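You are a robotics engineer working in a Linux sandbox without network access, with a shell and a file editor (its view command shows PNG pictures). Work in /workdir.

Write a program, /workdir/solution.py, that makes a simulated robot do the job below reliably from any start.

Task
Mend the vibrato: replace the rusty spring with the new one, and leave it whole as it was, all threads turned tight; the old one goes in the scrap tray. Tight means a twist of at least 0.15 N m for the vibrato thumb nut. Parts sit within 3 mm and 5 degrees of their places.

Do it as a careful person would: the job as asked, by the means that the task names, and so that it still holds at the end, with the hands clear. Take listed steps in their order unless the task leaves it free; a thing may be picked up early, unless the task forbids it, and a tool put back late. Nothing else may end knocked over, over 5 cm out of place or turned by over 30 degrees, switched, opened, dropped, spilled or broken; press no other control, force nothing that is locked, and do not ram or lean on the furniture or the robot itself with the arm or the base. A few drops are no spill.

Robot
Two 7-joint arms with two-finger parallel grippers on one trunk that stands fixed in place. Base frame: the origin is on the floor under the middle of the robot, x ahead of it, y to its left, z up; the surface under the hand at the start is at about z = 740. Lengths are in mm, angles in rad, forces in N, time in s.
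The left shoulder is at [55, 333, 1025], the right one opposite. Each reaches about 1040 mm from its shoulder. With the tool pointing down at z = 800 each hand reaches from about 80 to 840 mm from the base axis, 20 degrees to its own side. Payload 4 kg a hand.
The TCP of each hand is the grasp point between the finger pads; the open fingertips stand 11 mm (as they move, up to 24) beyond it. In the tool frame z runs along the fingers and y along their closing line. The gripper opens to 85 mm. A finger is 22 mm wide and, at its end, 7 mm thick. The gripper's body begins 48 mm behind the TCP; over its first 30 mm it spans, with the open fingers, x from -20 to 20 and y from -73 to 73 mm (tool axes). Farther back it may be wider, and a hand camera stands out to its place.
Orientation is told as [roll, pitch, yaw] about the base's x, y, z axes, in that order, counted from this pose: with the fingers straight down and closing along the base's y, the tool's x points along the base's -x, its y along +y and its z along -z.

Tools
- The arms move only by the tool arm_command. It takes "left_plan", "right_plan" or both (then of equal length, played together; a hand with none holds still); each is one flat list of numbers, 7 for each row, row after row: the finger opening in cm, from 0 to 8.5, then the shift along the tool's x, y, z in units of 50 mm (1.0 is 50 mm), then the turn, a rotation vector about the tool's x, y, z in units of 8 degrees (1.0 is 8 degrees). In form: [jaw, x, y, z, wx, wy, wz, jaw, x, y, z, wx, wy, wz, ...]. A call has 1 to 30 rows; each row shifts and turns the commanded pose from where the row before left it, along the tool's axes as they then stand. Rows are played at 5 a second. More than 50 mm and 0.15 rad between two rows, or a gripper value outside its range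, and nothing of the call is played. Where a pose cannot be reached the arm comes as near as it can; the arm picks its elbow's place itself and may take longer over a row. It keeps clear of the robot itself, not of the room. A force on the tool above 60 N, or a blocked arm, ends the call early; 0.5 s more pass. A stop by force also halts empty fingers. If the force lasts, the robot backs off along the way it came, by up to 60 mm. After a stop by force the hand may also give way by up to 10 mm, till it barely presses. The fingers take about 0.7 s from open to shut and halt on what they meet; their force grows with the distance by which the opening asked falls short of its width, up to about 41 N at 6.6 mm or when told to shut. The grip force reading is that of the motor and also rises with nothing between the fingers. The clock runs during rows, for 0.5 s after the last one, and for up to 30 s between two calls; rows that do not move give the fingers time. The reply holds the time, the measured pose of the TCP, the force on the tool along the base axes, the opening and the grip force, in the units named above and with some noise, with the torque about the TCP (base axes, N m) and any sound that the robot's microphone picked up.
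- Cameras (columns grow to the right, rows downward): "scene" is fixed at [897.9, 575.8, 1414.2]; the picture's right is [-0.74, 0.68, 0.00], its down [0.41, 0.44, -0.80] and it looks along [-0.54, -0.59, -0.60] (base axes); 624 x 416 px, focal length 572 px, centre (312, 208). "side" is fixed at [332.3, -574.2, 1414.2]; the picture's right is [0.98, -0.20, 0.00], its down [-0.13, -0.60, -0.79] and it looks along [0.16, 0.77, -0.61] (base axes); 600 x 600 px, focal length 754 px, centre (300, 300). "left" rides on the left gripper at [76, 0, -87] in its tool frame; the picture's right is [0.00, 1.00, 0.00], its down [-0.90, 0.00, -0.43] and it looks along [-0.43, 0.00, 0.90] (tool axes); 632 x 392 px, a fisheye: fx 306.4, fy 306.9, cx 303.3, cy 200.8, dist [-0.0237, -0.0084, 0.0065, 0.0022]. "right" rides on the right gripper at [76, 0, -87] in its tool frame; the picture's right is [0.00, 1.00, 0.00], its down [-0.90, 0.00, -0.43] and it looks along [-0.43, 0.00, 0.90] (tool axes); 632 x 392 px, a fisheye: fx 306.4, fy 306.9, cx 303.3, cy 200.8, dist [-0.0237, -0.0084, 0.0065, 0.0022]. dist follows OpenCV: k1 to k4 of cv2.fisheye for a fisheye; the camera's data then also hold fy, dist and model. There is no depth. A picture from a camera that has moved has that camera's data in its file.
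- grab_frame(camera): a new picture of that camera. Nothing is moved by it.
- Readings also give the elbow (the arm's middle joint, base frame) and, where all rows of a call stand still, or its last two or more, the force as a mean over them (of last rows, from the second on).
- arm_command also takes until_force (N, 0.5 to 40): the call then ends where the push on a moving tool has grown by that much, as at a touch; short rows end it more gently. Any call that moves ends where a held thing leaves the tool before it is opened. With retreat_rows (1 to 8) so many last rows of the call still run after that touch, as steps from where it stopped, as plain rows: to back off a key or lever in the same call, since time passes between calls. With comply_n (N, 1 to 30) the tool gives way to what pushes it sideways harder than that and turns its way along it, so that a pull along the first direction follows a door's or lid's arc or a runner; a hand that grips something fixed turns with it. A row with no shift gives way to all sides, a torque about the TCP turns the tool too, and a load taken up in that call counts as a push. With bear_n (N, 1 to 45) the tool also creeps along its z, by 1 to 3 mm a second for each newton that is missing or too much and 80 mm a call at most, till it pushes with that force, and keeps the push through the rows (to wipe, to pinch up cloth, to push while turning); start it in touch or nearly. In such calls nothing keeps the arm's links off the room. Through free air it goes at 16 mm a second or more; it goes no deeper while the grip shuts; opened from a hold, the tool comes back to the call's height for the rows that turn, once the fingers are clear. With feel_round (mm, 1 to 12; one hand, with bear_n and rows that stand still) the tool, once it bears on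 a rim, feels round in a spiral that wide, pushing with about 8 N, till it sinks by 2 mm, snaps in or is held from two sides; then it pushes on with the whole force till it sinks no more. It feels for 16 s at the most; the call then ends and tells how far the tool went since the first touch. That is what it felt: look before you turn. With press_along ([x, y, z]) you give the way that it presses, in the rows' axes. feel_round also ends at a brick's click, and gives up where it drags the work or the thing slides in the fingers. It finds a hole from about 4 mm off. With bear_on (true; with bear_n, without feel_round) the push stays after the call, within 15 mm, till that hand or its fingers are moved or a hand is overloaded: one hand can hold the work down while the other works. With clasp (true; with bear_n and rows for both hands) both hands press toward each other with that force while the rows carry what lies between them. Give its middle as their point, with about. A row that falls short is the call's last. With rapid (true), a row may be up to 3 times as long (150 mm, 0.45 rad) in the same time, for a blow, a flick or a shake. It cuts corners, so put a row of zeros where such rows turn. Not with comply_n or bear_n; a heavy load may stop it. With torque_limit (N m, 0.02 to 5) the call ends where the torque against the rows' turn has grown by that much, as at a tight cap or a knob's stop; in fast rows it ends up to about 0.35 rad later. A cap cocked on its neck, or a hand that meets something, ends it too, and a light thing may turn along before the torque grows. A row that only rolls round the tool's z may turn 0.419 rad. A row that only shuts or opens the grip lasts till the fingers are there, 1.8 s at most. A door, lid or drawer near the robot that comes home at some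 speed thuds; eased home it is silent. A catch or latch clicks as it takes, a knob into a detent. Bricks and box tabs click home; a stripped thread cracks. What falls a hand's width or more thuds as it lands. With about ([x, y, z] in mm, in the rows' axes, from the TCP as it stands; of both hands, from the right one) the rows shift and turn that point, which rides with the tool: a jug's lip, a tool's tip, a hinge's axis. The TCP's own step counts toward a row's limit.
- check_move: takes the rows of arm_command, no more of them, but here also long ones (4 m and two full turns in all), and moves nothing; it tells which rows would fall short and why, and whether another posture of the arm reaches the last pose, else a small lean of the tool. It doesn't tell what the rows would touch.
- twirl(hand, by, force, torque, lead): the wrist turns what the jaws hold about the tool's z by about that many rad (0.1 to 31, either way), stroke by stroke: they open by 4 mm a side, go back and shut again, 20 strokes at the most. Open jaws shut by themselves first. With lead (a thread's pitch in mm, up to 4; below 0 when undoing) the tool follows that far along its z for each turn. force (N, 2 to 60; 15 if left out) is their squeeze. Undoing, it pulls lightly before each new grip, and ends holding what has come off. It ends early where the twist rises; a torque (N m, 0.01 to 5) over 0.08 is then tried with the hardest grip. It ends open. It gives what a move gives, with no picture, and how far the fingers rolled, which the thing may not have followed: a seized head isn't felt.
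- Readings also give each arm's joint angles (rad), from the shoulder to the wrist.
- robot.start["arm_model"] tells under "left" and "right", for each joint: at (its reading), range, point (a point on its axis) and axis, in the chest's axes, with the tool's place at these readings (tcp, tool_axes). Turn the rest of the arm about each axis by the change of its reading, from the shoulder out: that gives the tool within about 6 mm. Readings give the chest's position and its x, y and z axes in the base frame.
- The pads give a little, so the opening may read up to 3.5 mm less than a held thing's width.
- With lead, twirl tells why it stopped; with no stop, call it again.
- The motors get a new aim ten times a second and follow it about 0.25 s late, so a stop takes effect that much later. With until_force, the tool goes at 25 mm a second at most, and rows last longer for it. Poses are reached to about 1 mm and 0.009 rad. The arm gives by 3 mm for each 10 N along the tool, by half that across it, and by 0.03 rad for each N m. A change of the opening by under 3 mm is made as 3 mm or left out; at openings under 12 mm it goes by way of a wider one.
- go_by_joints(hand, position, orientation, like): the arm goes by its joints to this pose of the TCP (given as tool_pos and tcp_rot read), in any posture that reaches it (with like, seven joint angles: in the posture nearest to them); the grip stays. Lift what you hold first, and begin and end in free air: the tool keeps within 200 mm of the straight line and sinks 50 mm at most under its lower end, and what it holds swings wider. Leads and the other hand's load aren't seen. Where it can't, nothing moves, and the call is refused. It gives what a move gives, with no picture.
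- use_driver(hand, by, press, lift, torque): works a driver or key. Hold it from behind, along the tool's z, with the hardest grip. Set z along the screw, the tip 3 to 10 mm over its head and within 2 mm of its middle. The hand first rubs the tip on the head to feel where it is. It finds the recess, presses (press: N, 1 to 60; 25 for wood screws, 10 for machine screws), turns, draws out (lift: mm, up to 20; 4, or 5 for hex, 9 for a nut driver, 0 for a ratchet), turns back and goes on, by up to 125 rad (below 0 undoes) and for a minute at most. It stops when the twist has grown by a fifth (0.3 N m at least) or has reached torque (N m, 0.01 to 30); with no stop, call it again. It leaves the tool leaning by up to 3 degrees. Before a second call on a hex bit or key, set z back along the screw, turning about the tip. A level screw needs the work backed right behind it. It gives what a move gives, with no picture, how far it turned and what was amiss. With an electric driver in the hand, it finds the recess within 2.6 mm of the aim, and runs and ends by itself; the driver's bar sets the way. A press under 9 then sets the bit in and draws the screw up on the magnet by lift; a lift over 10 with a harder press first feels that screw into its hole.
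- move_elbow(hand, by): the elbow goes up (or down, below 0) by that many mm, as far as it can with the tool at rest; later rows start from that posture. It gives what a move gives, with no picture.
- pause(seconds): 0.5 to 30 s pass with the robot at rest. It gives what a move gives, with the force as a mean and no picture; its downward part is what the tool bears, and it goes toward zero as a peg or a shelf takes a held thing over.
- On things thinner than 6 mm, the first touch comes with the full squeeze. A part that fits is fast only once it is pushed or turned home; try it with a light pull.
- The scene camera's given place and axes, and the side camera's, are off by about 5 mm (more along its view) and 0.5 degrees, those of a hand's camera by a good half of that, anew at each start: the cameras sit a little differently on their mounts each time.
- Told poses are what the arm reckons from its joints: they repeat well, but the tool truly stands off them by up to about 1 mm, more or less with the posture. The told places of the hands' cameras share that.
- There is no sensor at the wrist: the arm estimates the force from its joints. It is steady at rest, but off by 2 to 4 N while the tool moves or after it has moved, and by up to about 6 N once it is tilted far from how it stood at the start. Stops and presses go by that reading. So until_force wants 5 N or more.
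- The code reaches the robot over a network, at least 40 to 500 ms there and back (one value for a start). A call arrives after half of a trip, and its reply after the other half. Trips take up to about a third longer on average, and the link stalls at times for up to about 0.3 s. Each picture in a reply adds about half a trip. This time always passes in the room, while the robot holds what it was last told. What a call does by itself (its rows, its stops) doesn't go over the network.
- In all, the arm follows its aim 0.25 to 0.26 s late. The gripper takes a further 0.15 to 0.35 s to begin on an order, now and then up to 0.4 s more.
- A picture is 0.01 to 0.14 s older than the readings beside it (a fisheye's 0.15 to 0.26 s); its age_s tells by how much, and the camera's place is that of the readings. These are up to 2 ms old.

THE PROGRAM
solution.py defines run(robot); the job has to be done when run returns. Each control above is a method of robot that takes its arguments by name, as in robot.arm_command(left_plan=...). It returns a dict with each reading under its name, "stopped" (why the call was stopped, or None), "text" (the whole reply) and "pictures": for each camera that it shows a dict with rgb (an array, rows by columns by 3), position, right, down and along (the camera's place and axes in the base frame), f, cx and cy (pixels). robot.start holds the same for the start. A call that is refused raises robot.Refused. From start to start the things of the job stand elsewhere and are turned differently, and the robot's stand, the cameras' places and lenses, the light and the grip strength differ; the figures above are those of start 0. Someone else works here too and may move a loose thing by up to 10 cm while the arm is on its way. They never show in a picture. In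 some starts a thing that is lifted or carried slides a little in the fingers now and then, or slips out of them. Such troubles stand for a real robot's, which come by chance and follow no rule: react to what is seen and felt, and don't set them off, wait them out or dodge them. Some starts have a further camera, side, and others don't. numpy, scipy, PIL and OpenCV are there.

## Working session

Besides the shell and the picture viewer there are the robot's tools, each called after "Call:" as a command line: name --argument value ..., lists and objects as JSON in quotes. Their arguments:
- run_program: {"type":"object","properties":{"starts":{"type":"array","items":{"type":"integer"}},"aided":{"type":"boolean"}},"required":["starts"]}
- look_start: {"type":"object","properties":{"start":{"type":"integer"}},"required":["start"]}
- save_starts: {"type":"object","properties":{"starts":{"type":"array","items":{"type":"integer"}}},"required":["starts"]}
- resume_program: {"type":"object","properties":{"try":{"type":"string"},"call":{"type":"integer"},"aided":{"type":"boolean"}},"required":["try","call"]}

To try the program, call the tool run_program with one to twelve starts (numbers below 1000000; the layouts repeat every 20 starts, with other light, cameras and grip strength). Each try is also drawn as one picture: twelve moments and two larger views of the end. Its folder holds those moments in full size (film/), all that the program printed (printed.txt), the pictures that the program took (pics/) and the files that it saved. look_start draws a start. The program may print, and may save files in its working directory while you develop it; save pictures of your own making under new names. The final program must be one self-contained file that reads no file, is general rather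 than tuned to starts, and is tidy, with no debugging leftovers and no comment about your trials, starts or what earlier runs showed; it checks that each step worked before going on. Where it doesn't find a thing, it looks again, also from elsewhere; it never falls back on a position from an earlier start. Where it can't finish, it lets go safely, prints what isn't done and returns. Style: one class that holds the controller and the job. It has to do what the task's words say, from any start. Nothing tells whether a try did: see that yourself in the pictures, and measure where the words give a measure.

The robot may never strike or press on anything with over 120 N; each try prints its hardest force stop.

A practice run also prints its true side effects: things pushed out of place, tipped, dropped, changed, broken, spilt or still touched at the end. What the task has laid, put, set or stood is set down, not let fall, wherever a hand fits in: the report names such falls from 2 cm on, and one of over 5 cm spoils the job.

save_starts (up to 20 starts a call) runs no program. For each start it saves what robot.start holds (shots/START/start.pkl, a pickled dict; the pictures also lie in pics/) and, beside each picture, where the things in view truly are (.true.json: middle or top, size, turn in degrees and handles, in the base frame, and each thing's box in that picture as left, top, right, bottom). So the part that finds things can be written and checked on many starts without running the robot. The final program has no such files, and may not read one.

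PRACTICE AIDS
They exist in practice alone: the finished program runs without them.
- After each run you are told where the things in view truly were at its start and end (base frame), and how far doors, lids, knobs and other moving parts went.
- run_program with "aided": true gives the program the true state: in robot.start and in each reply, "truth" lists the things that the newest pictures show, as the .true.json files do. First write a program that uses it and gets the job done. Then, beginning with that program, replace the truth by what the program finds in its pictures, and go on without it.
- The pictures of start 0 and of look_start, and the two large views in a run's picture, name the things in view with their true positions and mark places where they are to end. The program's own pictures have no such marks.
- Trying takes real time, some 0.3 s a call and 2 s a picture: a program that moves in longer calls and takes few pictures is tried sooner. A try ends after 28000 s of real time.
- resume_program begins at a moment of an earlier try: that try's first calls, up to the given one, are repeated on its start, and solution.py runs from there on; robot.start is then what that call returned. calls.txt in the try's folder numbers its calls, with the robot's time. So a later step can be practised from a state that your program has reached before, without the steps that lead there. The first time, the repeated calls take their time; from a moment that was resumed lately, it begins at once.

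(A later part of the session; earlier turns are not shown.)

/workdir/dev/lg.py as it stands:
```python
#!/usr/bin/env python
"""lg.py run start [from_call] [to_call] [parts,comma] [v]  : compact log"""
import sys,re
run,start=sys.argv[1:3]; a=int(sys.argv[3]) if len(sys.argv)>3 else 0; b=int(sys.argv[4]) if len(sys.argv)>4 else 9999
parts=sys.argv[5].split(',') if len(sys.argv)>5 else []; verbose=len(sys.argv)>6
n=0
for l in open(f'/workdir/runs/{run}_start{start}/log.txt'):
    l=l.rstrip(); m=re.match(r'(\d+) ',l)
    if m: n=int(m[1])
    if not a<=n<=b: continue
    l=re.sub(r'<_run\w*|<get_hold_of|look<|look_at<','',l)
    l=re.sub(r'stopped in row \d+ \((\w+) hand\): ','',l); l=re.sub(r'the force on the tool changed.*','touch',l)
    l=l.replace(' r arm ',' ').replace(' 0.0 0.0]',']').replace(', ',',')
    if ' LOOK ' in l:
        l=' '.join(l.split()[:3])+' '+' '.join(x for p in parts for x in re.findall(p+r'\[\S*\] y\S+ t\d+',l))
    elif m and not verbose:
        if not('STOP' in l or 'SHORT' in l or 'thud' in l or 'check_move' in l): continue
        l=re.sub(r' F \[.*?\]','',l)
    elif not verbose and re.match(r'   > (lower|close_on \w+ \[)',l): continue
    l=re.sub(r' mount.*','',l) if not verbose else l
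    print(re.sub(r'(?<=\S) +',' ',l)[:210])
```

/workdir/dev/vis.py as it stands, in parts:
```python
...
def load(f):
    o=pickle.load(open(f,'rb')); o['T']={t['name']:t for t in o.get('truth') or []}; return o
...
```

```bash
cd /workdir/dev; sed -n 720,1234p sol.py
```

```text
        level, share = self.fit([(points, feature)], make_pose(pose[:3], pose[YAW]), [view], free, reaches)
        inside = view.features[name][self.covered(view, [to_base(level, piece) for piece in THINGS[name].pieces]
                                                  if name == HANDLE else [to_base(level, points)])]
        inside = inside[np.isfinite(inside)]
        return make_pose(level[:3], level[YAW], pose[PITCH]), share * ramp(inside.sum() / (len(inside) + 10), 40, 70)

    def look_at(self, spot, yaw, height):
        """Bring the camera over a spot, as far as the arm reaches, and take a picture."""
        for turn, back in product((0, QUARTER, -QUARTER, np.pi), (0, 30, 60, 100, 150)):
            hand = shifted(make_pose((*spot[:2], self.site[Z] + height), yaw + turn), 30)
            toward = self.shoulder[:2] - hand[:2]
            hand[:2] += back * toward / np.linalg.norm(toward)
            if self.reachable(hand) and self.gap(to_base(hand, hand_points(60)), self.obstacles()) > 8:
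                self.travel(hand, None if self.held else 60)
                break
        return self.look()

    def find(self, name):
        """Look for a loose thing: where it was seen last, from several sides, and then all over the table."""
        last = self.loose.get(name, self.site)
        yaw = last[YAW] if name == HANDLE else self.aim["right"][YAW]
        middle = shifted(last, THINGS[name].grip)
        close = 185 if name == TRAY else 125
        lookouts = [(middle, yaw, close), (middle, yaw + QUARTER, 190), (middle, yaw - QUARTER, 190)]
        lookouts += [(shifted(self.site, x, y), self.site[YAW] + turn, 200)
                     for turn in (0, QUARTER, -QUARTER) for x, y in ((-150, 60), (-150, -140), (30, -140), (60, 90), (-330, 0))]
        mistaken = []
        for spot, yaw, height in lookouts:
            for closer in range(3):
                view = self.look_at(spot, yaw, height)
                found = [(pose, share) for pose, share in self.detect(name, view)
                         if all(apart(pose, other) > 10 for other in mistaken)]
                if not found:
                    break
                pose, share = max(found, key=lambda fit: fit[1] - apart(fit[0], spot) / 600)
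                overhead = closer > 0 or height == close and apart(shifted(pose, THINGS[name].grip), spot) < 40
                if overhead and share > 0.55:
                    self.loose[name] = self.which_side_up(pose, view) if name == NUT else pose
                    return self.loose[name]
                if overhead and closer > 0:
                    mistaken.append(pose)
                spot, yaw, height = shifted(pose, THINGS[name].grip), pose[YAW] if name == HANDLE else yaw, close
        raise RuntimeError(f"the {name} is nowhere to be seen")

    def which_side_up(self, pose, view):
        """A standing nut that shows its hole is upside down."""
        if pose[PITCH] == 0:
            hole, face = (np.round(self.project(view, to_base(pose, slab(0, 0, r, r, r, (6,))))).astype(int)
                          for r in (1.5, 7))
            hole, face = (np.median(view.light[np.clip(p[:, 1], 0, len(view.light) - 1), p[:, 0]]) for p in (hole, face))
            if hole < 0.7 * face:
                return make_pose(pose[:3], pose[YAW], np.pi)
        return pose

    # ------------------------------------------------- picking and placing

    def grasp_pose(self, name, pose, yaw, tilt, room):
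        """The hand's pose for a grasp whose lowest finger corner stays within this much under the part's middle."""
        sine, cosine = abs(np.sin(tilt)), np.cos(tilt)
        depth = np.clip((room - 11 * sine) / cosine, min(1, room), 4)
        aside = max(0.0, 11 - (room - depth * cosine) / sine) * np.sign(tilt) if sine > 0.05 else 0.0
        at = make_pose(to_base(pose, (THINGS[name].grip, 0, 0)), yaw, tilt)
        return shifted(at, -aside, 0, finger_reach(THINGS[name].width) - depth)

    def ways_to_hold(self, name, pose):
        """Yaws of the hand that suit the part as it lies, each with the part's pitch and yaw as the hand sees them."""
        if name == HANDLE:
            return [(pose[YAW], pose[PITCH], 0.0), (pose[YAW] + np.pi, -pose[PITCH], np.pi)]
        if abs(np.sin(pose[PITCH])) < 0.1:
            return [(self.site[YAW] + k * np.pi / 12, pose[PITCH], 0.0) for k in range(24)]
        ways = [(pose[YAW] + turn, wrap(pose[PITCH] * np.cos(turn), np.pi), 0.0) for turn in (0, np.pi)]
        ways = [(yaw, abs(pitch) if abs(pitch) > 1.2 else pitch, 0.0) for yaw, pitch, _ in ways]
        if name == NUT and self.nut_axis is not None:
            ways = [(yaw, pitch * np.sign(self.nut_axis @ (np.cos(yaw), np.sin(yaw), 0)), 0.0) for yaw, pitch, _ in ways]
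        return ways + [(pose[YAW] + turn, pose[PITCH], -turn) for turn in (QUARTER, -QUARTER)]

    def plan_grasp(self, name, pose):
        """The grasp with room for the fingers that leaves the part most nearly upright in the hand."""
        thing, boxes = THINGS[name], self.obstacles(but=name)
        middle = to_base(pose, (thing.grip, 0, 0))
        room = middle[Z] - max(self.support(middle), middle[Z] - max(thing.width, thing.height) / 2) - 1
        if abs(np.sin(pose[PITCH])) < 0.5:
            room = min(room, thing.height / 2 - 1)
        plans = []
        for yaw, pitch, turn in self.ways_to_hold(name, pose):
            crosswise = abs(np.sin(turn)) > 0.5
            width = thing.height if crosswise else thing.width
            tilts = {0.0} if turn else {0.0, np.clip(pitch, -0.4, MAX_TILT), 0.4}
            for tilt, depth, spare in product(tilts, {room, min(room, 1), min(room, 3 - thing.height / 4)}, (14, 8)):
                hand = self.grasp_pose(name, pose, yaw, tilt, depth if name != HANDLE else room)
                if not self.reachable(hand):
                    continue
                gap = min(self.gap(to_base(raised(hand, lift), hand_points(width + spare)), boxes) for lift in (0, 20))
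                lean = 0.0 if name == OLD and not tilt else abs(wrap(pitch - tilt)) + abs(turn)
                cost = (12 * lean + 4 * (lean > 0.05) - min(gap, 6) + (room - depth) / 4 + (14 - spare) / 3
                        + 0.6 * abs(self.unwound(hand)[YAW] - self.aim["right"][YAW]))
                if gap > 1 and (abs(np.sin(pitch)) < 0.5 or depth > 0):
                    plans.append(SimpleNamespace(cost=cost, hand=hand, jaw=width + spare, width=width,
                                                 yaw=turn, pitch=wrap(pitch - tilt)))
        for plan in sorted(plans, key=lambda plan: plan.cost)[:12]:
            if plan.hand[PITCH] == 0 or self.arm_can_reach(plan.hand):
                return plan
        raise RuntimeError(f"there is no room to grasp the {name}")

    def arm_can_reach(self, goal):
        start, goal = self.aim["right"], self.unwound(goal)
        over = make_pose((*goal[:2], max(start[Z], goal[Z] + 80)), goal[YAW], goal[PITCH])
        rows = self.rows(start, over, self.jaw["right"], 45)
        if len(rows) > 25:
            way = over - start
            frames = [start + way * i / 25 for i in range(26)]
            rows = [[self.jaw["right"] / 10, *((b - a)[:3] @ axes(a) @ TOOL_AXES / 50),
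                     *(Rotation.from_matrix((axes(a) @ TOOL_AXES).T @ axes(b) @ TOOL_AXES).as_rotvec() / np.radians(8))]
                    for a, b in zip(frames, frames[1:])]
        rows += self.rows(over, goal, self.jaw["right"], 45)[:5]
        reply = self.robot.check_move(right_plan=[float(value) for row in rows for value in row])
        return "short" not in reply["text"]

    def close_on(self, name, pose, width=None, yaw=0.0, pitch=0.0):
        """Shut the fingers on a part that is believed to have this pose. Tells whether they found it."""
        width = THINGS[name].width if width is None else width
        self.move(jaw=width - 8, loaded=True)
        if abs(self.reading["right_grip_width"] - width) > 2.5:
            self.move(jaw=width + 16, loaded=True)
            return False
        offset = to_own(self.measured(), pose[:3]) * (1, 0, 1)
        self.held = SimpleNamespace(name=name, width=width, offset=offset, yaw=yaw, pitch=pitch)
        self.loose.pop(name, None)
        return True

    def let_go(self):
        name, pose = self.held.name, self.held_pose(self.measured())
        jaw, self.held = self.held.width + 13, None
        self.move(jaw=jaw, loaded=True, wait=1)
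        return name, pose

    def pick_up(self, name):
        """One try at a loose part: find it, look again from close by, grasp it and lift it."""
        pose = self.find(name)
        plan = self.plan_grasp(name, pose)
        self.travel(raised(plan.hand, THINGS[name].height / 2 + 22), plan.jaw)
        view = self.look()
        near, share = self.fit_resting(name, self.model(name, view), pose, view)
        if share < 0.45 or apart(near, pose) > 5:
            if self.doubted is None or apart(self.doubted, pose) > 3:
                self.doubted = pose
                raise InterruptedError(f"the {name} is not where it was a moment ago")
            near = pose
        self.doubted = None
        hand = self.unwound(plan.hand)
        hand[:2] += (shifted(near, THINGS[name].grip) - shifted(pose, THINGS[name].grip))[:2]
        hand[YAW] += wrap(near[YAW] - pose[YAW])
        self.move_fully(raised(hand, THINGS[name].height / 2 + 10))
        touch = self.lower(hand, step=2.5, expected=hand[Z] + 0.5)
        if (touch is not None and touch > hand[Z] + 3) or not self.close_on(name, near, plan.width, plan.yaw, plan.pitch):
            self.move(raised(self.aim["right"], 40))
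            raise InterruptedError(f"the fingers missed the {name}")
        self.move_fully(raised(self.aim["right"], 12), step=6)

    def fetch(self, name):
        """Take a loose part so that it sits upright in the hand, standing it up first if need be."""
        for _ in range(6):
            self.pick_up(name)
            if name == OLD or (abs(self.held.pitch) < 0.12 and not self.held.yaw):
                return
            self.park()
        raise RuntimeError(f"the {name} would not stand up")

    def free_spot(self, margin):
        """A pose of the hand at which its part rests on bare mat, as nearly upright as the wrist allows."""
        held, here = self.held, self.aim["right"]
        goal = 0.0 if abs(held.pitch) < 1.2 else np.copysign(QUARTER, held.pitch)
        tilt = 0.0 if abs(held.pitch) < 0.12 or held.yaw else np.clip(goal - held.pitch, -MAX_TILT, MAX_TILT)
        part = to_base(make_pose(held.offset, held.yaw, held.pitch), self.body(held.name))
        fingers, boxes = hand_points(held.width + 14), self.obstacles(margin=margin)
        room = CELL * cv2.distanceTransform(self.bare_mat.astype(np.uint8), cv2.DIST_L2, 5)
        roomy = room[::4, ::4] > 22
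        spots, berth = GRID[::4, ::4][roomy], shifted(self.site, *BERTHS[held.name]) if held.name in BERTHS else here
        costs = np.linalg.norm(spots - berth[:2], axis=1) - 3 * np.minimum(room[::4, ::4][roomy], 40)
        options = []
        for yaw in self.site[YAW] + QUARTER * np.arange(4):
            level = make_pose((0, 0, 0), yaw, tilt)
            lowest = min(to_base(level, part)[:, Z].min(), to_base(level, fingers)[:, Z].min())
            shift = to_base(level, held.offset + (THINGS[held.name].grip * np.cos(held.yaw), 0, 0))
            spin = abs(self.unwound(make_pose(here[:3], yaw, tilt))[YAW] - here[YAW]) / 4
            spin += 2 * abs(wrap(yaw + held.yaw - self.site[YAW])) if held.name == HANDLE else 0
            options += [(cost + 40 * spin, make_pose((*(spot - shift[:2]), self.site[Z] - lowest), yaw, tilt))
                        for spot, cost in zip(spots, costs)]
        asked = 0
        for _, hand in sorted(options, key=lambda option: option[0]):
            if room[self.cells(to_base(hand, part))].min() < 10 or not self.reachable(raised(hand, 90)):
                continue
            if self.gap(to_base(raised(hand, 1.5), np.vstack([fingers, part])), boxes) < 7:
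                continue
            asked += 1
            if not tilt or (asked % 15 == 1 and self.arm_can_reach(hand)):
                return hand
        return None

    def set_down(self, hand):
        """Lower the held part until it touches, near this pose of the hand, and let go."""
        self.travel(raised(hand, 12))
        hand = self.unwound(hand)
        touch = self.lower(raised(hand, -18), step=2, expected=hand[Z] + 0.5)
        if touch is None or touch > hand[Z] + 9:
            self.move(raised(hand, 40))
            self.bare_mat[np.linalg.norm(GRID - hand[:2], axis=-1) < 30] = False
            raise InterruptedError("there is something in the way")
        name, pose = self.let_go()
        self.loose[name] = pose
        self.nut_axis = axes(pose)[:, 2] if name == NUT and abs(pose[PITCH]) > 1.2 else None
        self.move_fully(raised(self.aim["right"], 35))

    def park(self):
        for margin in (22, 8):
            hand = self.free_spot(margin)
            if hand is not None:
                return self.set_down(hand)
        raise RuntimeError(f"there is no free place for the {self.held.name}")

    def scrap(self):
        """Set the rusty spring down in the middle of the tray."""
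        tray = self.find(TRAY)
        part = to_base(self.held_pose(np.zeros(6)), self.body(OLD))
        hands = []
        for yaw in tray[YAW] + QUARTER * np.arange(4):
            level = make_pose((0, 0, 0), yaw, self.aim["right"][PITCH])
            hand = make_pose(tray[:3] - to_base(level, self.held.offset), yaw, level[PITCH])
            hand[Z] = tray[Z] - TRAY_RIM / 2 + TRAY_FLOOR - to_base(level, part)[:, Z].min()
            gap = self.gap(to_base(raised(hand, 1), hand_points(38)), self.obstacles())
            if self.reachable(raised(hand, 40)):
                hands.append((min(gap, 8) - abs(self.unwound(hand)[YAW] - self.aim["right"][YAW]), hand))
        if not hands:
            raise RuntimeError("the tray is out of reach")
        hand = max(hands, key=lambda option: option[0])[1]
        self.travel(raised(hand, TRAY_RIM + 5))
        view = self.look()
        near, share = self.fit_resting(TRAY, self.model(TRAY, view), tray, view)
        if share < 0.45 or apart(near, tray) > 6:
            raise InterruptedError("the tray is not where it was a moment ago")
        self.set_down(hand)
        self.check_scrapped()

    def check_scrapped(self):
        tray, spring = self.find(TRAY), None
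        view = self.look()
        for pose, _ in self.detect(OLD, view):
            if (np.abs(to_own(tray, pose[:3]))[:2] < (45, 33)).all():
                spring = self.loose[OLD] = pose
        if spring is None and (np.abs(to_own(tray, self.find(OLD)[:3]))[:2] > (45, 33)).any():
            raise InterruptedError("the rusty spring is not in the tray")

    # ------------------------------------------------------- the left hand

    def left_hand_away(self):
        if self.rest is not None:
            self.move(raised(self.aim["left"], -8), hand="left")
            self.move(self.aim["left"] + np.r_[axes(self.rest) @ (45, 0, 0), 0, 0, 0], hand="left")
            self.move(self.aim["left"] + np.r_[axes(self.rest) @ (40, 0, 120), 0, 0, 0], hand="left")
            self.rest = None
        elif self.site is None:
            self.move(make_pose(LEFT_STANDBY, self.aim["left"][YAW]), 0, hand="left")
            self.reading.update(self.robot.go_by_joints(hand="left", position=list(LEFT_STANDBY),
                                                        orientation=[0, 0, QUARTER], like=LEFT_POSTURE))
            self.aim["left"] = self.measured("left")

    def set_rest(self):
        """Bring the shut left fingers just under the tail of the handle."""
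        self.left_hand_away()
        rest = shifted(shifted(self.site, 137, 0, THINGS[HANDLE].level - 1.5, pitch=REST_PITCH), 11, 0, 10)
        rest[YAW] = self.aim["left"][YAW] + wrap(rest[YAW] - self.aim["left"][YAW])
        for back, up in ((70, 110), (40, -10), (0, -10)):
            self.move_fully(rest + np.r_[axes(self.site) @ (back, 0, up), 0, 0, 0], 0, hand="left")
        self.rest = self.site.copy()
        self.move(rest, hand="left", step=2.5, wait=1)

    # ------------------------------------------------------ work at the stud

    def hand_for(self, name, yaw=None):
        """The hand's pose when it grasps a part on the stud."""
        yaw = self.site[YAW] if yaw is None else yaw
        return self.unwound(self.grasp_pose(name, self.on_stud(name), yaw, 0.0, THINGS[name].height / 2 - 1))

    def stroke_yaw(self, sense):
        """The yaw over the stud from which the wrist can make a whole stroke in this sense."""
        hand = make_pose(self.site[:3], self.aim["right"][YAW])
        return hand[YAW] - sense * STROKE / 2 - self.wrist_angle(hand)

    def hover_over_stud(self, hand_pose, jaw=None):
        """Hover over the pose that hand_pose() gives until the vibrato is seen to stand still."""
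        for _ in range(5):
            hand = hand_pose()
            lowest = to_base(hand, self.right_hand_points(self.jaw["right"] if jaw is None else jaw))[:, Z].min()
            self.travel(raised(hand, self.site[Z] + STUD_TOP + 14 - lowest), jaw)
            if self.check_vibrato() < 2.5:
                return self.unwound(hand_pose())
        raise RuntimeError("the vibrato does not stand still")

    def take_off(self, name):
        hand = self.hover_over_stud(lambda: self.hand_for(name), THINGS[name].width + 14)
        touch = self.lower(hand, step=4, expected=hand[Z] + 0.5)
        if (touch is not None and touch > hand[Z] + 3) or not self.close_on(name, self.on_stud(name)):
            self.move(raised(hand, 50))
            self.loose[name] = self.on_stud(name)
            self.stack.remove(name)
            raise InterruptedError(f"the {name} is not on the stud")
        self.stack.remove(name)
        self.lift_off_stud(hand)

    def lift_off_stud(self, hand):
        try:
            clear = STUD_TOP + 7 - THINGS[self.held.name].level
            self.move_fully(raised(hand, clear), step=4)
        except InterruptedError:
            for name in self.loose:
                if name != TRAY and apart(self.loose[name], self.site) < 4:
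                    self.stack.append(name)
            self.loose = {name: pose for name, pose in self.loose.items() if name not in self.stack}
            raise

    def nut_is_free(self, hand):
        """Pull lightly: a nut that is still on its thread holds the hand back."""
        before = self.measured()[Z]
        for lift in (2.5, 6.0):
            self.move(raised(hand, lift), wait=2, loaded=True)
            if self.measured()[Z] - before < 0.85 * lift - 0.2:
                self.move(hand, loaded=True)
                return False
        return True

    def turn_nut(self, hand, sense):
        """One stroke with the nut in the fingers, following its thread. Gives the hand's new pose."""
        end = hand + (0, 0, sense * PITCH_OF_THREAD * STROKE / (2 * np.pi), sense * STROKE, 0, 0)
        self.nut_rise = np.clip(self.nut_rise + end[Z] - hand[Z], 0, STUD_TOP - THINGS[NUT].level)
        self.move_fully(end, loaded=True)
        return end

    def grasp_nut_anew(self, hand, sense):
        """Let go, turn back by a stroke and grasp again. Gives the hand's new pose."""
        self.let_go()
        hand = hand - (0, 0, 0, sense * STROKE, 0, 0)
        self.move_fully(hand)
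        if not self.close_on(NUT, raised(hand, 4 - finger_reach(THINGS[NUT].width))):
            raise InterruptedError("the nut is not between the fingers")
        return hand

    def unscrew(self):
        hand = self.hover_over_stud(lambda: self.hand_for(NUT, self.stroke_yaw(1)), THINGS[NUT].width + 14)
        hand = raised(hand, self.nut_rise)
        self.lower(hand, step=4, expected=hand[Z] + 0.5)
        if not self.close_on(NUT, raised(hand, 4 - finger_reach(THINGS[NUT].width))):
            self.move(raised(hand, 50))
            self.loose[NUT] = self.on_stud(NUT)
            self.stack.remove(NUT)
            raise InterruptedError("the nut is not on the stud")
        for _ in range(16):
            hand = self.turn_nut(hand, 1)
            if self.nut_is_free(hand):
                self.stack.remove(NUT)
                return
            hand = self.grasp_nut_anew(hand, 1)
        raise RuntimeError("the nut does not come off")

    def check_grasp(self):
        """Look at the part in the fingers; set it down again if it has slid or sits off the middle."""
        name, view = self.held.name, self.look()
        pose = self.held_pose(self.measured())
        seen, share = self.fit_resting(name, self.model(name, view), pose, view, (10, 6, 3, 3), (X,))
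        slide = to_own(pose, seen[:3])[X]
        if share > 0.5 and (abs(slide) > 1.5 or abs(self.held.offset[X] + THINGS[name].grip + slide) > 2):
            self.park()
            raise InterruptedError(f"the {name} has slid in the fingers")

    def seat_pose(self, yaw):
        """The hand's pose when the part that it holds is home on the stud."""
        home = self.on_stud(self.held.name)
        home[YAW] = yaw
        return shifted(home, *-self.held.offset)

    def put_on(self):
        """Slip the held part over the stud, feeling round for the hole or the seat where it does not sink."""
        self.check_grasp()
        for _ in range(3):
            home = self.hover_over_stud(lambda: self.seat_pose(self.site[YAW]))
            self.move_fully(raised(home, STUD_TOP - THINGS[self.held.name].level + 3), step=4)
            self.lower(raised(home, -4), expected=home[Z])
            for _ in range(2):
                if self.measured()[Z] > home[Z] + 1.8:
                    self.move(wait=1, bear_n=10, feel_round=4)
            hand = make_pose((*self.aim["right"][:2], home[Z]), home[YAW])
            if self.measured()[Z] < home[Z] + 1.8:
                self.stack.append(self.let_go()[0])
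                self.move_fully(raised(hand, STUD_TOP - THINGS[self.stack[-1]].level + 11))
                return
            self.lift_off_stud(hand)
        name = self.held.name
        self.park()
        raise InterruptedError(f"the {name} would not go home")

    def start_nut(self):
        """Set the nut on the stud and turn it until it has taken the thread. Gives the hand's pose."""
        self.check_grasp()
        home = self.hover_over_stud(lambda: self.seat_pose(self.stroke_yaw(-1)))
        entry = STUD_TOP - THINGS[NUT].level
        for x, y in ((0, 0), (0, 0), (1.2, 0), (-1.2, 0)):
            hand = shifted(home, x, y)
            self.move_fully(raised(hand, entry + 5), step=4)
            touch = self.lower(raised(hand, entry - 6), step=1.0, expected=hand[Z] + entry - 1)
            if touch is None:
                break
            hand[Z] = touch - 1
            self.stack.append(NUT)
            self.nut_rise = entry
            hand = self.turn_nut(hand, -1)
            if not self.nut_is_free(hand):
                return hand
            self.stack.remove(NUT)
        self.move_fully(raised(self.aim["right"], 12))
        self.park()
        raise InterruptedError("the nut would not take the thread")

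    def screw_on(self):
        hand = self.start_nut()
        hand[:2] = self.site[:2]
        for _ in range(2):
            hand = self.turn_nut(self.grasp_nut_anew(hand, -1), -1)
        self.let_go()
        self.move(raised(hand, 30))

    def tighten(self):
        """Turn the nut until the twist is reached and it turns no further, then make sure that it is down."""
        hand = self.hover_over_stud(lambda: self.hand_for(NUT, self.stroke_yaw(-1)), THINGS[NUT].width + 12)
        self.lower(raised(hand, self.nut_rise + 0.5), step=4)
        for _ in range(8):
            self.reading.update(self.robot.twirl(hand="right", by=18.0, force=20, lead=PITCH_OF_THREAD, torque=TWIST))
            self.aim["right"], self.jaw["right"] = self.measured(), self.reading["right_grip_width"]
            tight = "torque asked for" in (self.reading["stopped"] or "")
            if tight and abs(self.reading["fingers rolled"]) < 0.15:
                break
        else:
            raise RuntimeError("the nut does not come tight")
        self.move_fully(make_pose(raised(self.aim["right"], 30)[:3], self.aim["right"][YAW]))
        proud = self.measure_nut_top() - self.site[Z] - THINGS[NUT].level - THINGS[NUT].height
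        if proud > 2:
            raise RuntimeError(f"the nut is tight but stands {proud:.0f} mm too high")

    # ------------------------------------------------------------- the job

    def get_hold_of(self, name):
        if self.held and name in self.stack:
            self.let_go()
        if self.held:
            return
        if name not in self.stack:
            self.fetch(name)
        elif name == NUT:
            self.unscrew()
        else:
            self.take_off(name)

    def bring(self, name, deliver):
        self.get_hold_of(name)
        deliver()

    def insist(self, step, *arguments):
        """Take a step, and take it again whenever something comes between."""
        for _ in range(8):
            try:
                return step(*arguments)
            except InterruptedError as trouble:
                print(f"Trying again: {trouble}.")
        raise RuntimeError("too many tries went wrong")

    def prepare(self):
        self.take_stock()
        self.hover_over_stud(lambda: self.hand_for(NUT), 36)
        self.set_rest()

    def withdraw(self):
        """Put down whatever is still held and take both hands clear."""
        try:
            if self.held and self.held.name not in self.stack:
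                self.insist(lambda: self.held and self.park())
        except RuntimeError as trouble:
            print(f"Could not lay the part aside: {trouble}.")
        if self.held:
            self.let_go()
        if self.site is not None:
            self.move(raised(self.aim["right"], max(0, self.site[Z] + 170 - self.aim["right"][Z])))
            self.left_hand_away()

    def run(self):
        steps = [("find the vibrato", self.find_vibrato),
                 ("take stock and support the handle", self.prepare),
                 ("take off the thumb nut", self.bring, NUT, self.park),
                 ("take off the handle", self.bring, HANDLE, self.park),
                 ("take off the spring cap", self.bring, CAP, self.park),
                 ("put the rusty spring in the scrap tray", self.bring, OLD, self.scrap),
                 ("put on the new spring", self.bring, NEW, self.put_on),
                 ("put the spring cap back", self.bring, CAP, self.put_on),
                 ("put the handle back", self.bring, HANDLE, self.put_on),
                 ("screw the thumb nut on", self.bring, NUT, self.screw_on),
                 ("tighten the thumb nut", self.tighten)]
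        try:
            while steps:
                self.insist(*steps[0][1:])
                steps.pop(0)
            print("The vibrato is mended.")
        except (RuntimeError, self.robot.Refused) as trouble:
            print(f"Stopped: {trouble}. Not done: {'; '.join(step[0] for step in steps)}.")
        self.withdraw()


def run(robot):
    VibratoMender(robot).run()
```

```bash
cd /workdir/dev; cat harness.py; cat lp.sh; cat offline.py; cat ed.py; ls ../runs | tail -30
```

```text
# ======================= practice harness (logging only) =======================
import sys, pickle, time, traceback
np.set_printoptions(precision=2, suppress=True, linewidth=250)
_TN = {'vibrato thumb nut': 'nut', 'vibrato handle': 'handle', 'spring cap': 'cap', 'rusty spring': 'old', 'spring': 'new', 'red scrap dish': 'tray', 'spring vibrato': 'vib'}
_log = open('log.txt', 'w', buffering=1)
def L(*a): print(*a, file=_log)
def _P(p): return None if p is None else '[%s | %s]' % (' '.join('%.1f' % x for x in p[:3]), ' '.join('%.1f' % x for x in np.degrees(p[3:6])))
class _Spy:
    def __init__(s, r): s.r = r; s.start = r.start; s.Refused = r.Refused; s.n = 0; s.m = None; s.truth = {}
    def __getattr__(s, name):
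        def call(**k):
            f = sys._getframe(1); chain = []
            while f and len(chain) < 3:
                n = f.f_code.co_name
                if n not in ('move', 'move_fully', 'call', 'wrapped', '<lambda>', 'insist', 'bring', 'run', '<module>'): chain.append(n)
                f = f.f_back
            try: o = getattr(s.r, name)(**k)
            except Exception as e: L('REFUSED', name, str(e)[:300]); raise
            s.n += 1
            if name == 'check_move': L(s.n, 'check_move', o['text'][:300].replace('\n', ' / ')); return o
            h = 'left' if 'left_plan' in k or k.get('hand') == 'left' else 'right'
            if name == 'grab_frame':
                tr = [t for t in o.get('truth') or [] if t['name'] in _TN]
                s.truth.update({t['name']: t for t in tr})
                L(s.n, 'LOOK', '<'.join(chain), ' '.join('%s%s y%d t%d' % (_TN[t['name']], [int(x) for x in t['centre']], t['yaw'], t['tilt']) for t in tr))
                if s.m.held:
                    for t in tr:
                        if _TN[t['name']] == {NUT: 'nut', CAP: 'cap', HANDLE: 'handle', OLD: 'old', NEW: 'new'}[s.m.held.name]:
                            L('   > inhand', _TN[t['name']], to_own(s.m.measured(), t['centre']) - s.m.held.offset - (48 * np.cos(s.m.held.yaw) * (s.m.held.name == HANDLE), 0, 0), 'tilt', t['tilt'])
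                m = s.m; pic = dict(o['pictures']['right']); pic['rgb'] = cv2.imencode('.png', pic['rgb'])[1]
                st = {a: b for a, b in m.__dict__.items() if a not in ('robot', 'reading', 'wall_distance', 'bare_mat', 'low_ground')}
                st['held'] = None if m.held is None else dict(vars(m.held))
                st['maps'] = [np.packbits(m.bare_mat), np.packbits(m.low_ground)]
                pickle.dump(dict(pic=pic, truth=o.get('truth'), read={a: b for a, b in {**m.reading, **o}.items() if a not in ('pictures', 'truth', 'arm_model')}, state=st), open('k%03d.pkl' % s.n, 'wb'))
                return o
            L(s.n, 't%.0f' % o['clock'], '<'.join(chain), h[0], name[:3], _P(np.r_[o[h + '_tool_pos'], o[h + '_tcp_rot'][::-1]]), 'F', o[h + '_wrist_force'], 'w', o[h + '_grip_width'], 'q7', o[h + '_joint angles'][6],
              'STOP ' + o['stopped'][:110] if o.get('stopped') else '', 'SHORT' if 'out of reach' in o['text'] else '', o.get('heard', ''), o.get('fingers rolled', ''), o.get('the right tool went since the first touch', ''))
            if name == 'go_by_joints': L('   joints', o[h + '_joint angles'])
            return o
        return call
def _watch(name, show):
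    f = getattr(VibratoMender, name)
    def wrapped(self, *a, **k):
        try: r = f(self, *a, **k)
        except (InterruptedError, RuntimeError) as e:
            if not getattr(e, 'seen', 0): L('!!', type(e).__name__, name, e); e.seen = 1
            raise
        t = show(self, a, r)
        if t: L('   >', name, t)
        return r
    setattr(VibratoMender, name, wrapped)
def _fr(s, a, r):
    return None if sys._getframe(2).f_code.co_name in ('detect', '<listcomp>') else '%s %s -> %s %.2f' % (a[0], _P(a[2]), _P(r[0]), r[1])
_watch('detect', lambda s, a, r: a[0] + ' ' + ' '.join('%s %.2f' % (_P(p), q) for p, q in r))
_watch('fit_resting', _fr)
_watch('fit', lambda s, a, r: None if sys._getframe(2).f_code.co_name == 'fit_resting' else '%s %.2f mount %s' % (_P(r[0]), r[1], _P(s.mount)))
_watch('plan_grasp', lambda s, a, r: '%s cost %.1f jaw %.0f yaw %.2f pitch %.2f' % (_P(r.hand), r.cost, r.jaw, r.yaw, r.pitch))
_watch('free_spot', lambda s, a, r: _P(r))
_watch('lower', lambda s, a, r: 'goal %s touch %s' % (_P(a[0]), r))
_watch('close_on', lambda s, a, r: '%s %s' % (r, s.held and s.held.offset))
_watch('insist', lambda s, a, r: 'DONE %s' % [getattr(x, '__name__', x) for x in a])
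_watch('bring', lambda s, a, r: None)
for _n in ('tighten', 'prepare', 'find_vibrato'): _watch(_n, lambda s, a, r: None)


def run(robot):
    spy = _Spy(robot); spy.m = m = VibratoMender(spy)
    try: m.run()
    except Exception:
        L(traceback.format_exc()); print('crash')
    L('END', m.reading['clock'], 'cpu', time.process_time())
#!/bin/bash
# lp.sh run start from to : verbose short lines
python /workdir/dev/lg.py $1 $2 $3 $4 ${5:-vib} v | grep -v -E '> lower|> fit \[' | sed -E 's/; the commanded[^[]*//; s/ q7 \S+//; s/<(fetch|screw_on)//' | cut -c1-${6:-170}
import sys,pickle,glob,time,numpy as np,cv2
sys.path.insert(0,'/workdir/dev')
import sol
from sol import *
np.set_printoptions(precision=2,suppress=True,linewidth=170)
class R: pass
def mender(start=0):
    r=R(); r.start=pickle.load(open(f'/workdir/shots/{start%20}/start.pkl','rb')); return VibratoMender(r)
def loadview(m,f):
    o=pickle.load(open(f,'rb')); m.reading.update(o['read']); m.jaw={h:m.reading[h+'_grip_width'] for h in('left','right')}; m.aim={h:m.measured(h) for h in m.aim}
    v=m.make_view(o['pic']); v.rgb=o['pic']['rgb']; v.T={t['name']:t for t in o.get('truth') or []}; return v
def draw(m,v,items,s=2,feature=None):
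    im=v.rgb.copy() if feature is None else np.dstack([np.nan_to_num(v.features[feature]*2.5,nan=c) for c in(0,0,90)]).astype(np.uint8)
    im[v.hidden]=im[v.hidden]*.6+np.array([0,0,90])*.4
    im=cv2.resize(im,None,fx=s,fy=s,interpolation=cv2.INTER_CUBIC)
    for pieces,pose in items:
        for p in pieces:
            for u in m.project(v,to_base(pose,outline(p,pose,v.eye)[0])): cv2.circle(im,(int((u[0]+.5)*s),int((u[1]+.5)*s)),1,(255,0,255),-1)
    return im
def mont(ims,cols,f='/tmp/a.png'):
    h=max(i.shape[0] for i in ims);w=max(i.shape[1] for i in ims); M=np.zeros((h*((len(ims)+cols-1)//cols),w*cols,3),np.uint8)
    for k,i in enumerate(ims): M[k//cols*h:k//cols*h+i.shape[0],k%cols*w:k%cols*w+i.shape[1]]=i if i.ndim==3 else i[...,None]
    cv2.imwrite(f,M[...,::-1])
def stock(s,extra=('v4',)):
    d=f'/workdir/runs/009_start{s}' if s else '/workdir/runs/005_start0'
    m=mender(s); vs=[loadview(m,f'{d}/v{i}.pkl') for i in range(4)]
    r=m.spot_vibrato(vs)
    m.site,share=m.fit(VIBRATO+NUT_IN_PLACE,r,vs,(X,Y,Z,YAW),(12,8,5,3,3),calibrate=True)
    level=753.
    m.mount[:3]+=(0,0,level-m.site[Z])@vs[0].axes; m.site[Z]=level
    m.site,share=m.fit(VIBRATO+NUT_IN_PLACE,m.site,vs,(X,Y,YAW),(3,3),calibrate=True)
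    if s: vs+=[loadview(m,f'{d}/{e}.pkl') for e in extra]
    mat = np.any([m.plan_view(view, view.features["mat"], level) > 50 for view in vs], axis=0)
    mat = cv2.morphologyEx(mat.astype(np.uint8), cv2.MORPH_OPEN, np.ones((5, 5), np.uint8))
    _, labels, stats, _ = cv2.connectedComponentsWithStats(mat)
    mat = GRID[labels == 1 + stats[1:, cv2.CC_STAT_AREA].argmax()]
    centre, size, angle = cv2.minAreaRect(mat.astype(np.float32))
    m.board = (*centre, np.radians(angle), size[0] / 2 + 4, size[1] / 2 + 4, level)
    for v in vs: m.map_ground(v)
    m.share=share; m.dir=d
    return m,vs
TN={NUT:'vibrato thumb nut',CAP:'spring cap',HANDLE:'vibrato handle',NEW:'spring',OLD:'rusty spring',TRAY:'red scrap dish'}
_m={}
def look(run,start,k):
    o=pickle.load(open(f'/workdir/runs/{run}_start{start}/k{k:03d}.pkl','rb')); m=mender(start)
    st=o['state']; a,b=[np.unpackbits(x)[:GRID[...,0].size].reshape(GRID.shape[:2])>0 for x in st.pop('maps')]
    m.__dict__.update(st); m.bare_mat,m.low_ground=a,b; m.held=st['held'] and SimpleNamespace(**st['held']); m.reading.update(o['read'])
    pic=o['pic']; pic['rgb']=cv2.imdecode(pic['rgb'],1); v=m.make_view(pic); v.rgb=pic['rgb']; v.T={t['name']:t for t in o.get('truth') or []}
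    if m.board is not None: m.map_ground(v)
    return m,v
def crop(m,v,pt,items=(),feature=None,s=3,h=150):
    u=(m.project(v,np.array(pt[:3],float))*s).astype(int); im=np.pad(draw(m,v,items,s,feature),((h,h),(h,h),(0,0)))
    u=np.clip(u,0,(632*s-1,392*s-1)); return im[u[1]:u[1]+2*h,u[0]:u[0]+2*h]
def looks(run,start,what):
    import re
    return [int(l.split()[0]) for l in open(f'/workdir/runs/{run}_start{start}/log.txt') if ' LOOK ' in l and re.search(what,l.split()[2])]
class Ed:
    def __init__(s,f='/workdir/dev/sol.py'): s.f=f; s.s=open(f).read()
    def rep(s,a,b):
        assert s.s.count(a)==1,(s.s.count(a),a); s.s=s.s.replace(a,b)
    def method(s,name,text):
        """replace a whole method"""
        import re
        m=re.search(r'^(    @staticmethod\n)?    def '+name+r'\(.*?(?=^    (def |@|# ---)|^\S|\Z)',s.s,re.S|re.M); assert m,name
        tail='\n' if text else ''
        if s.s[m.end():].startswith('def '): tail='\n\n'
        s.s=s.s[:m.start()]+text.lstrip('\n')+tail+s.s[m.end():]
    def save(s): open(s.f,'w').write(s.s); compile(s.s,s.f,'exec')
010_start19
010_start2
010_start3
011_start0
011_start3
012_start1
012_start10
012_start11
012_start12
012_start2
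012_start3
012_start4
012_start5
012_start6
012_start7
012_start8
012_start9
013_start7
014_start42
014_start43
014_start45
014_start47
014_start51
014_start53
014_start54
014_start55
014_start56
014_start57
014_start58
014_start59
```

```bash
cd /workdir; python3 - <<'E'
import pickle,glob,numpy as np
for s in range(20):
    d=pickle.load(open(f'shots/{s}/start.pkl','rb'))
    print(s,np.round(d['right_tool_pos']),np.round(d['right_tcp_rot'],2),np.round(d['right_joint angles'],2),'|',np.round(d['left_tool_pos']),np.round(d['left_joint angles'],2))
print(d['arm_model']['right']['range'])
E
head -c 3000 runs/014_start53/log.txt
```

```text
0 [ 538.  -76. 1015.] [-0.  0.  0.] [ 0.26  0.62 -0.44  1.14  0.26  1.43  2.48] | [ 414.  352. 1102.] [-1.05  0.62 -1.74  1.55  0.62  1.69  2.49]
1 [ 501. -209. 1012.] [0. 0. 0.] [-0.37  0.61 -1.09  1.47  0.54  1.4   2.4 ] | [ 511.  186. 1010.] [-0.24  0.59 -0.94  1.42  0.47  1.37  2.43]
2 [ 438. -140. 1047.] [0. 0. 0.] [-0.03  0.36 -0.7   1.5   0.23  1.36  2.46] | [ 486.  397. 1002.] [ 0.16  0.34  0.44  1.61 -0.15  1.22 -2.83]
3 [ 533. -107. 1008.] [0. 0. 0.] [ 0.13  0.61 -0.58  1.24  0.32  1.39  2.46] | [ 521.  349. 1044.] [ 0.65  0.55  1.17  1.43 -0.5   1.49 -2.64]
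4 [ 451.  -89. 1028.] [0. 0. 0.] [ 0.2   0.43 -0.53  1.43  0.22  1.34  2.4 ] | [ 481.  253. 1028.] [-0.3   0.39 -0.69  1.54  0.25  1.31  2.72]
5 [ 472. -270. 1050.] [-0. -0.  0.] [-0.63  0.54 -1.26  1.51  0.52  1.47  2.5 ] | [ 440.  134. 1101.] [ 0.09  0.32 -0.56  1.34  0.17  1.52  2.51]
6 [ 435. -150. 1061.] [ 0.  0. -0.] [-0.04  0.33 -0.69  1.49  0.21  1.4   2.49] | [ 519.  279. 1043.] [-0.52  0.61 -1.14  1.38  0.55  1.5   2.56]
7 [ 499. -216. 1037.] [ 0. -0.  0.] [-0.33  0.52 -0.95  1.42  0.42  1.41  2.52] | [ 432.  155. 1074.] [-0.01  0.3  -0.62  1.47  0.18  1.43  2.53]
8 [ 420. -186. 1099.] [0. 0. 0.] [-0.35  0.31 -1.    1.47  0.26  1.5   2.5 ] | [ 529.  128. 1022.] [ 0.06  0.58 -0.64  1.25  0.34  1.42  2.48]
9 [ 463. -285. 1060.] [0. 0. 0.] [-0.73  0.6  -1.44  1.52  0.6   1.54  2.44] | [ 444.  117. 1106.] [ 0.24  0.33 -0.39  1.29  0.13  1.54  2.52]
10 [ 509. -192. 1039.] [0. 0. 0.] [-0.19  0.51 -0.81  1.36  0.37  1.42  2.53] | [ 456.  294. 1061.] [-0.73  0.46 -1.24  1.54  0.44  1.46  2.61]
11 [ 479. -256. 1050.] [0. 0. 0.] [-0.43  0.42 -0.9   1.48  0.33  1.4   2.66] | [ 500.  213. 1039.] [-0.3   0.51 -0.92  1.41  0.41  1.42  2.52]
12 [ 482. -252. 1066.] [ 0. -0.  0.] [-0.54  0.52 -1.19  1.43  0.48  1.51  2.51] | [ 506.  200. 1023.] [-0.2   0.5  -0.78  1.42  0.36  1.36  2.55]
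13 [ 439. -320. 1095.] [0. 0. 0.] [-0.9   0.54 -1.52  1.5   0.54  1.61  2.55] | [ 540.   69. 1093.] [ 0.33  0.62 -0.4   0.89  0.23  1.67  2.51]
14 [ 479. -257. 1014.] [0. 0. 0.] [-0.6   0.63 -1.3   1.57  0.61  1.42  2.38] | [ 444.  117. 1050.] [ 0.06  0.39 -0.66  1.44  0.24  1.39  2.41]
15 [ 436. -145. 1107.] [0. 0. 0.] [ 0.03  0.31 -0.6   1.35  0.17  1.53  2.52] | [ 432.  157. 1106.] [-0.01  0.28 -0.61  1.39  0.16  1.52  2.55]
16 [ 443. -124. 1081.] [0. 0. 0.] [ 0.16  0.34 -0.48  1.38  0.15  1.46  2.51] | [ 479.  257. 1010.] [-0.29  0.39 -0.66  1.58  0.24  1.25  2.74]
17 [ 483. -248. 1076.] [0. 0. 0.] [-0.52  0.52 -1.19  1.4   0.48  1.54  2.51] | [ 516.  169. 1044.] [-0.03  0.5  -0.61  1.3   0.28  1.43  2.57]
18 [ 499. -215. 1033.] [0. 0. 0.] [-0.3   0.5  -0.89  1.43  0.39  1.39  2.54] | [ 442.  129. 1050.] [ 0.07  0.36 -0.6   1.47  0.21  1.37  2.46]
19 [ 441. -132. 1076.] [0. 0. 0.] [-0.    0.36 -0.71  1.41  0.23  1.46  2.44] | [ 486.  243. 1017.] [-0.36  0.45 -0.84  1.54  0.34  1.31  2.62]
[[-3.05433, 3.05433], [-2.19911, 2.19911], [-3.05433, 3.05433], [0.03491, 2.53073], [-3.05433, 3.05433], [-2.04204, 2.04204], [-3.05433, 3.05433]]
1 t4 left_hand_away<find_vibrato<_run_code l arm [400.3 428.9 1100.0 | -0.3 0.0 0.1] F [0.5, -0.4, -1.3] w 0.0 q7 3.061     
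2 t11 left_hand_away<find_vibrato<_run_code l go_ [400.0 430.3 1099.9 | 89.9 0.0 0.0] F [0.6, -0.5, -0.3] w 0.0 q7 1.22     
   joints [-1.293, 0.562, -1.672, 1.553, 0.56, 1.639, 1.22]
   > insist DONE ['wrapped']
3 t14 survey<take_stock<prepare r arm [420.1 -38.4 903.0 | -0.1 0.1 -0.1] F [1.9, -1.6, 1.0] w 85.1 q7 1.67     
4 LOOK look<survey<take_stock new[521, -195, 766] y137 t0 cap[420, -45, 818] y-90 t0 handle[420, 3, 824] y-90 t0 nut[420, -45, 833] y-90 t0 old[420, -45, 802] y-90 t0 vib[446, -40, 793] y-90 t0 tray[393, -210, 766] y162 t0
5 t18 survey<take_stock<prepare r arm [445.3 -33.7 903.4 | -89.9 0.2 -0.1] F [0.2, 0.8, 0.3] w 85.1 q7 0.068     
6 LOOK look<survey<take_stock new[521, -195, 766] y137 t0 cap[420, -45, 818] y-90 t0 handle[420, 3, 824] y-90 t0 nut[420, -45, 833] y-90 t0 old[420, -45, 802] y-90 t0 vib[446, -40, 793] y-90 t0 tray[393, -210, 766] y162 t0
7 t22 survey<take_stock<prepare r arm [439.8 -68.5 903.1 | 179.9 0.0 0.1] F [1.0, 1.3, -0.7] w 85.1 q7 -1.316     
8 LOOK look<survey<take_stock new[521, -195, 766] y137 t0 cap[420, -45, 818] y-90 t0 handle[420, 3, 824] y-90 t0 nut[420, -45, 833] y-90 t0 old[420, -45, 802] y-90 t0 vib[446, -40, 793] y-90 t0 tray[393, -210, 766] y162 t0
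9 t25 survey<take_stock<prepare r arm [419.9 -48.3 903.4 | 90.1 -0.3 0.1] F [2.3, -0.3, 2.3] w 85.1 q7 -2.939     
10 LOOK look<survey<take_stock new[521, -195, 766] y137 t0 cap[420, -45, 818] y-90 t0 handle[420, 3, 824] y-90 t0 nut[420, -45, 833] y-90 t0 old[420, -45, 802] y-90 t0 vib[446, -40, 793] y-90 t0 tray[393, -210, 766] y162 t0
   > fit [420.1 -44.5 751.1 | 89.9 0.0 0.0] 0.89 mount [2.6 -0.4 -0.2 | 0.0 -0.0 -0.1]
11 t28 measure_nut_top<take_stock<prepare r arm [420.2 -44.4 886.1 | 90.2 -0.2 0.1] F [1.0, -0.1, 0.1] w 12.2 q7 -3.009     
12 t30 measure_nut_top<take_stock<prepare r arm [420.1 -44.7 873.0 | 90.2 -0.1 0.2] F [0.2, 0.4, 0.7] w 12.2 q7 -3.044     
13 t34 lower<measure_nut_top<take_stock r arm [420.3 -45.6 862.6 | 90.1 -0.1 0.2] F [0.1, -0.1, 1.3] w 12.2 q7 -3.054 STOP stopped in row 16 (right hand): the force on the tool changed by as much as was asked; the commanded pose now     
14 t35 lower<measure_nut_top<take_stock r arm [420.3 -45.5 862.6 | 90.2 -0.2 0.2] F [0.0, 0.2, 1.1] w 12.2 q7 -3.054 STOP stopped in row 5 (right hand): the force on the tool changed by as much as was asked; the commanded pose now l    
   > lower goal [420.1 -44.5 847.1 | -270.0 0.0 0.0] touch 862.6
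15 t36 measure_nut_top<take_stock<prepare r arm [420.4 -44.4 901.5 | 90.2 -0.2 0.0] F [-1.0, 0.6, -1.0] w 12.2 q7 -3.018     
16 t38 take_stock<prepare<_run_code r arm [420.1 -44.9 941.8 | 90.0 0.0 0.0] F [0.9, 1.8, 0.2] w 85.1 q7 -2.972     
17 t39 take_stock<prepare<_run_code r arm [419.4 -135.1 942.3 | 89.9 -0.1 -0.1] F [2.2, 1.9, 0.9] w 85.1 q7 -2.841     
18 LOOK look<take_stock<prepare new[521, -195, 766] y137 t0 cap[420, -45
```

Call:
save_starts --starts '[53,33,58,42]'

```text
shots/53: start.pkl, pics/000_scene.true.json, pics/000_right.true.json, pics/000_left.true.json, pics/000_side.true.json
shots/33: start.pkl, pics/000_scene.true.json, pics/000_right.true.json, pics/000_left.true.json, pics/000_side.true.json
shots/58: start.pkl, pics/000_scene.true.json, pics/000_right.true.json, pics/000_left.true.json, pics/000_side.true.json
shots/42: start.pkl, pics/000_scene.true.json, pics/000_right.true.json, pics/000_left.true.json, pics/000_side.true.json
```

```bash
cd /workdir; python3 - <<'E'
import pickle,glob,numpy as np
for s in (53,58,42):
  for f in sorted(glob.glob(f'runs/014_start{s}/k*.pkl'))[:7]:
    o=pickle.load(open(f,'rb'))['read']; print(s,f[-8:],np.round(o['right_tool_pos']),np.round(o['right_joint angles'],2),np.round(o['right_elbow']))
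E
```

```text
53 k004.pkl [420. -38. 903.] [ 3.06 -0.93  1.78  1.7   0.94  1.34  1.67] [ 394. -343. 1281.]
53 k006.pkl [445. -34. 903.] [ 3.06 -1.09  1.62  1.61  1.08  1.5   0.07] [ 429. -348. 1227.]
53 k008.pkl [440. -68. 903.] [ 3.01 -0.84  1.9   1.7   0.84  1.24 -1.32] [ 369. -358. 1310.]
53 k010.pkl [420. -48. 903.] [ 3.06 -0.83  1.9   1.72  0.83  1.22 -2.94] [ 366. -342. 1314.]
53 k018.pkl [ 419. -135.  942.] [ 2.75 -0.78  1.7   1.82  0.8   1.3  -2.84] [ 333. -428. 1330.]
53 k020.pkl [420. -44. 870.] [ 3.06 -0.95  1.84  1.75  0.97  1.25 -3.05] [ 399. -344. 1274.]
58 k004.pkl [372.  14. 903.] [ 0.28  0.7  -0.92  1.64  0.61  1.12  1.77] [ 320. -263. 1349.]
58 k006.pkl [397.  19. 903.] [ 0.49  0.61 -0.5   1.58  0.33  1.04  0.49] [ 274. -223. 1371.]
58 k008.pkl [392. -16. 903.] [ 0.69  0.5  -0.09  1.69  0.05  0.95 -0.8 ] [ 219. -207. 1394.]
58 k010.pkl [372.   4. 904.] [ 1.03  0.51  0.31  1.7  -0.18  0.97 -2.23] [ 171. -157. 1392.]
58 k018.pkl [369. -84. 943.] [ 0.94  0.32  0.35  1.85 -0.13  0.99 -2.1 ] [ 144. -225. 1424.]
58 k020.pkl [369.   6. 870.] [ 1.03  0.55  0.3   1.75 -0.2   0.87 -2.21] [ 179. -143. 1382.]
58 k026.pkl [369.   6. 870.] [ 1.02  0.55  0.29  1.75 -0.19  0.87 -2.18] [ 180. -144. 1383.]
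42 k004.pkl [520. 163. 903.] [ 0.7   1.07 -0.48  0.62  0.42  1.51  2.17] [ 346.  -99. 1229.]
42 k006.pkl [545. 167. 903.] [ 0.75  1.14 -0.25  0.4   0.23  1.61  0.72] [ 344.  -73. 1200.]
42 k008.pkl [540. 132. 903.] [ 0.76  1.   -0.02  0.7   0.02  1.44 -0.77] [ 321.  -91. 1252.]
42 k010.pkl [520. 153. 903.] [ 0.88  1.    0.26  0.7  -0.22  1.46 -2.29] [ 290.  -58. 1249.]
42 k018.pkl [524.  66. 943.] [ 0.82  0.8   0.26  0.99 -0.19  1.37 -2.14] [ 272. -113. 1316.]
42 k020.pkl [521. 186. 878.] [ 0.9   1.12  0.26  0.53 -0.23  1.51 -2.32] [ 300.  -37. 1208.]
42 k022.pkl [492. 155. 943.] [ 0.84  0.92 -0.    0.73  0.    1.49 -0.82] [ 288.  -84. 1279.]
```

```bash
cd /workdir; python3 - <<'E'
import pickle,glob,numpy as np
for s in (53,33,13,58,42):
    d=pickle.load(open(f'shots/{s}/start.pkl','rb'))
    print(s,np.round(d['right_tool_pos']),np.round(d['right_tcp_rot'],2),np.round(d['right_joint angles'],2),'|',np.round(d['left_tool_pos']),np.round(d['left_joint angles'],2), d['chest position'], list(d['pictures']))
E
```

```text
53 [ 431. -332. 1079.] [ 0.  0. -0.] [ 2.12 -0.69  1.35  1.62  0.67  1.67  2.39] | [ 454.   70. 1041.] [ 0.39  0.42 -0.3   1.36  0.12  1.38  2.46] [-0.1, -0.0, 1024.8] ['scene', 'right', 'left', 'side']
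33 [ 459. -292. 1098.] [ 0. -0.  0.] [-0.74  0.5  -1.36  1.43  0.49  1.6   2.56] | [ 452.   86. 1101.] [ 0.34  0.38 -0.34  1.23  0.12  1.55  2.48] [-0.0, -0.2, 1024.8] ['scene', 'right', 'left', 'side']
13 [ 439. -320. 1095.] [0. 0. 0.] [-0.9   0.54 -1.52  1.5   0.54  1.61  2.55] | [ 540.   69. 1093.] [ 0.33  0.62 -0.4   0.89  0.23  1.67  2.51] [0.2, -0.0, 1024.9] ['scene', 'right', 'left', 'side']
58 [ 501. -212. 1020.] [0. 0. 0.] [-0.37  0.59 -1.08  1.45  0.52  1.41  2.42] | [ 515.  174. 1028.] [-0.05  0.5  -0.62  1.35  0.29  1.38  2.57] [0.1, 0.1, 1024.9] ['scene', 'right', 'left', 'side']
42 [ 447. -109. 1058.] [ 0. -0.  0.] [ 0.12  0.39 -0.6   1.4   0.22  1.42  2.42] | [ 470.  274. 1007.] [-0.42  0.39 -0.77  1.63  0.28  1.24  2.74] [0.1, -0.2, 1024.8] ['scene', 'right', 'left', 'side']
```

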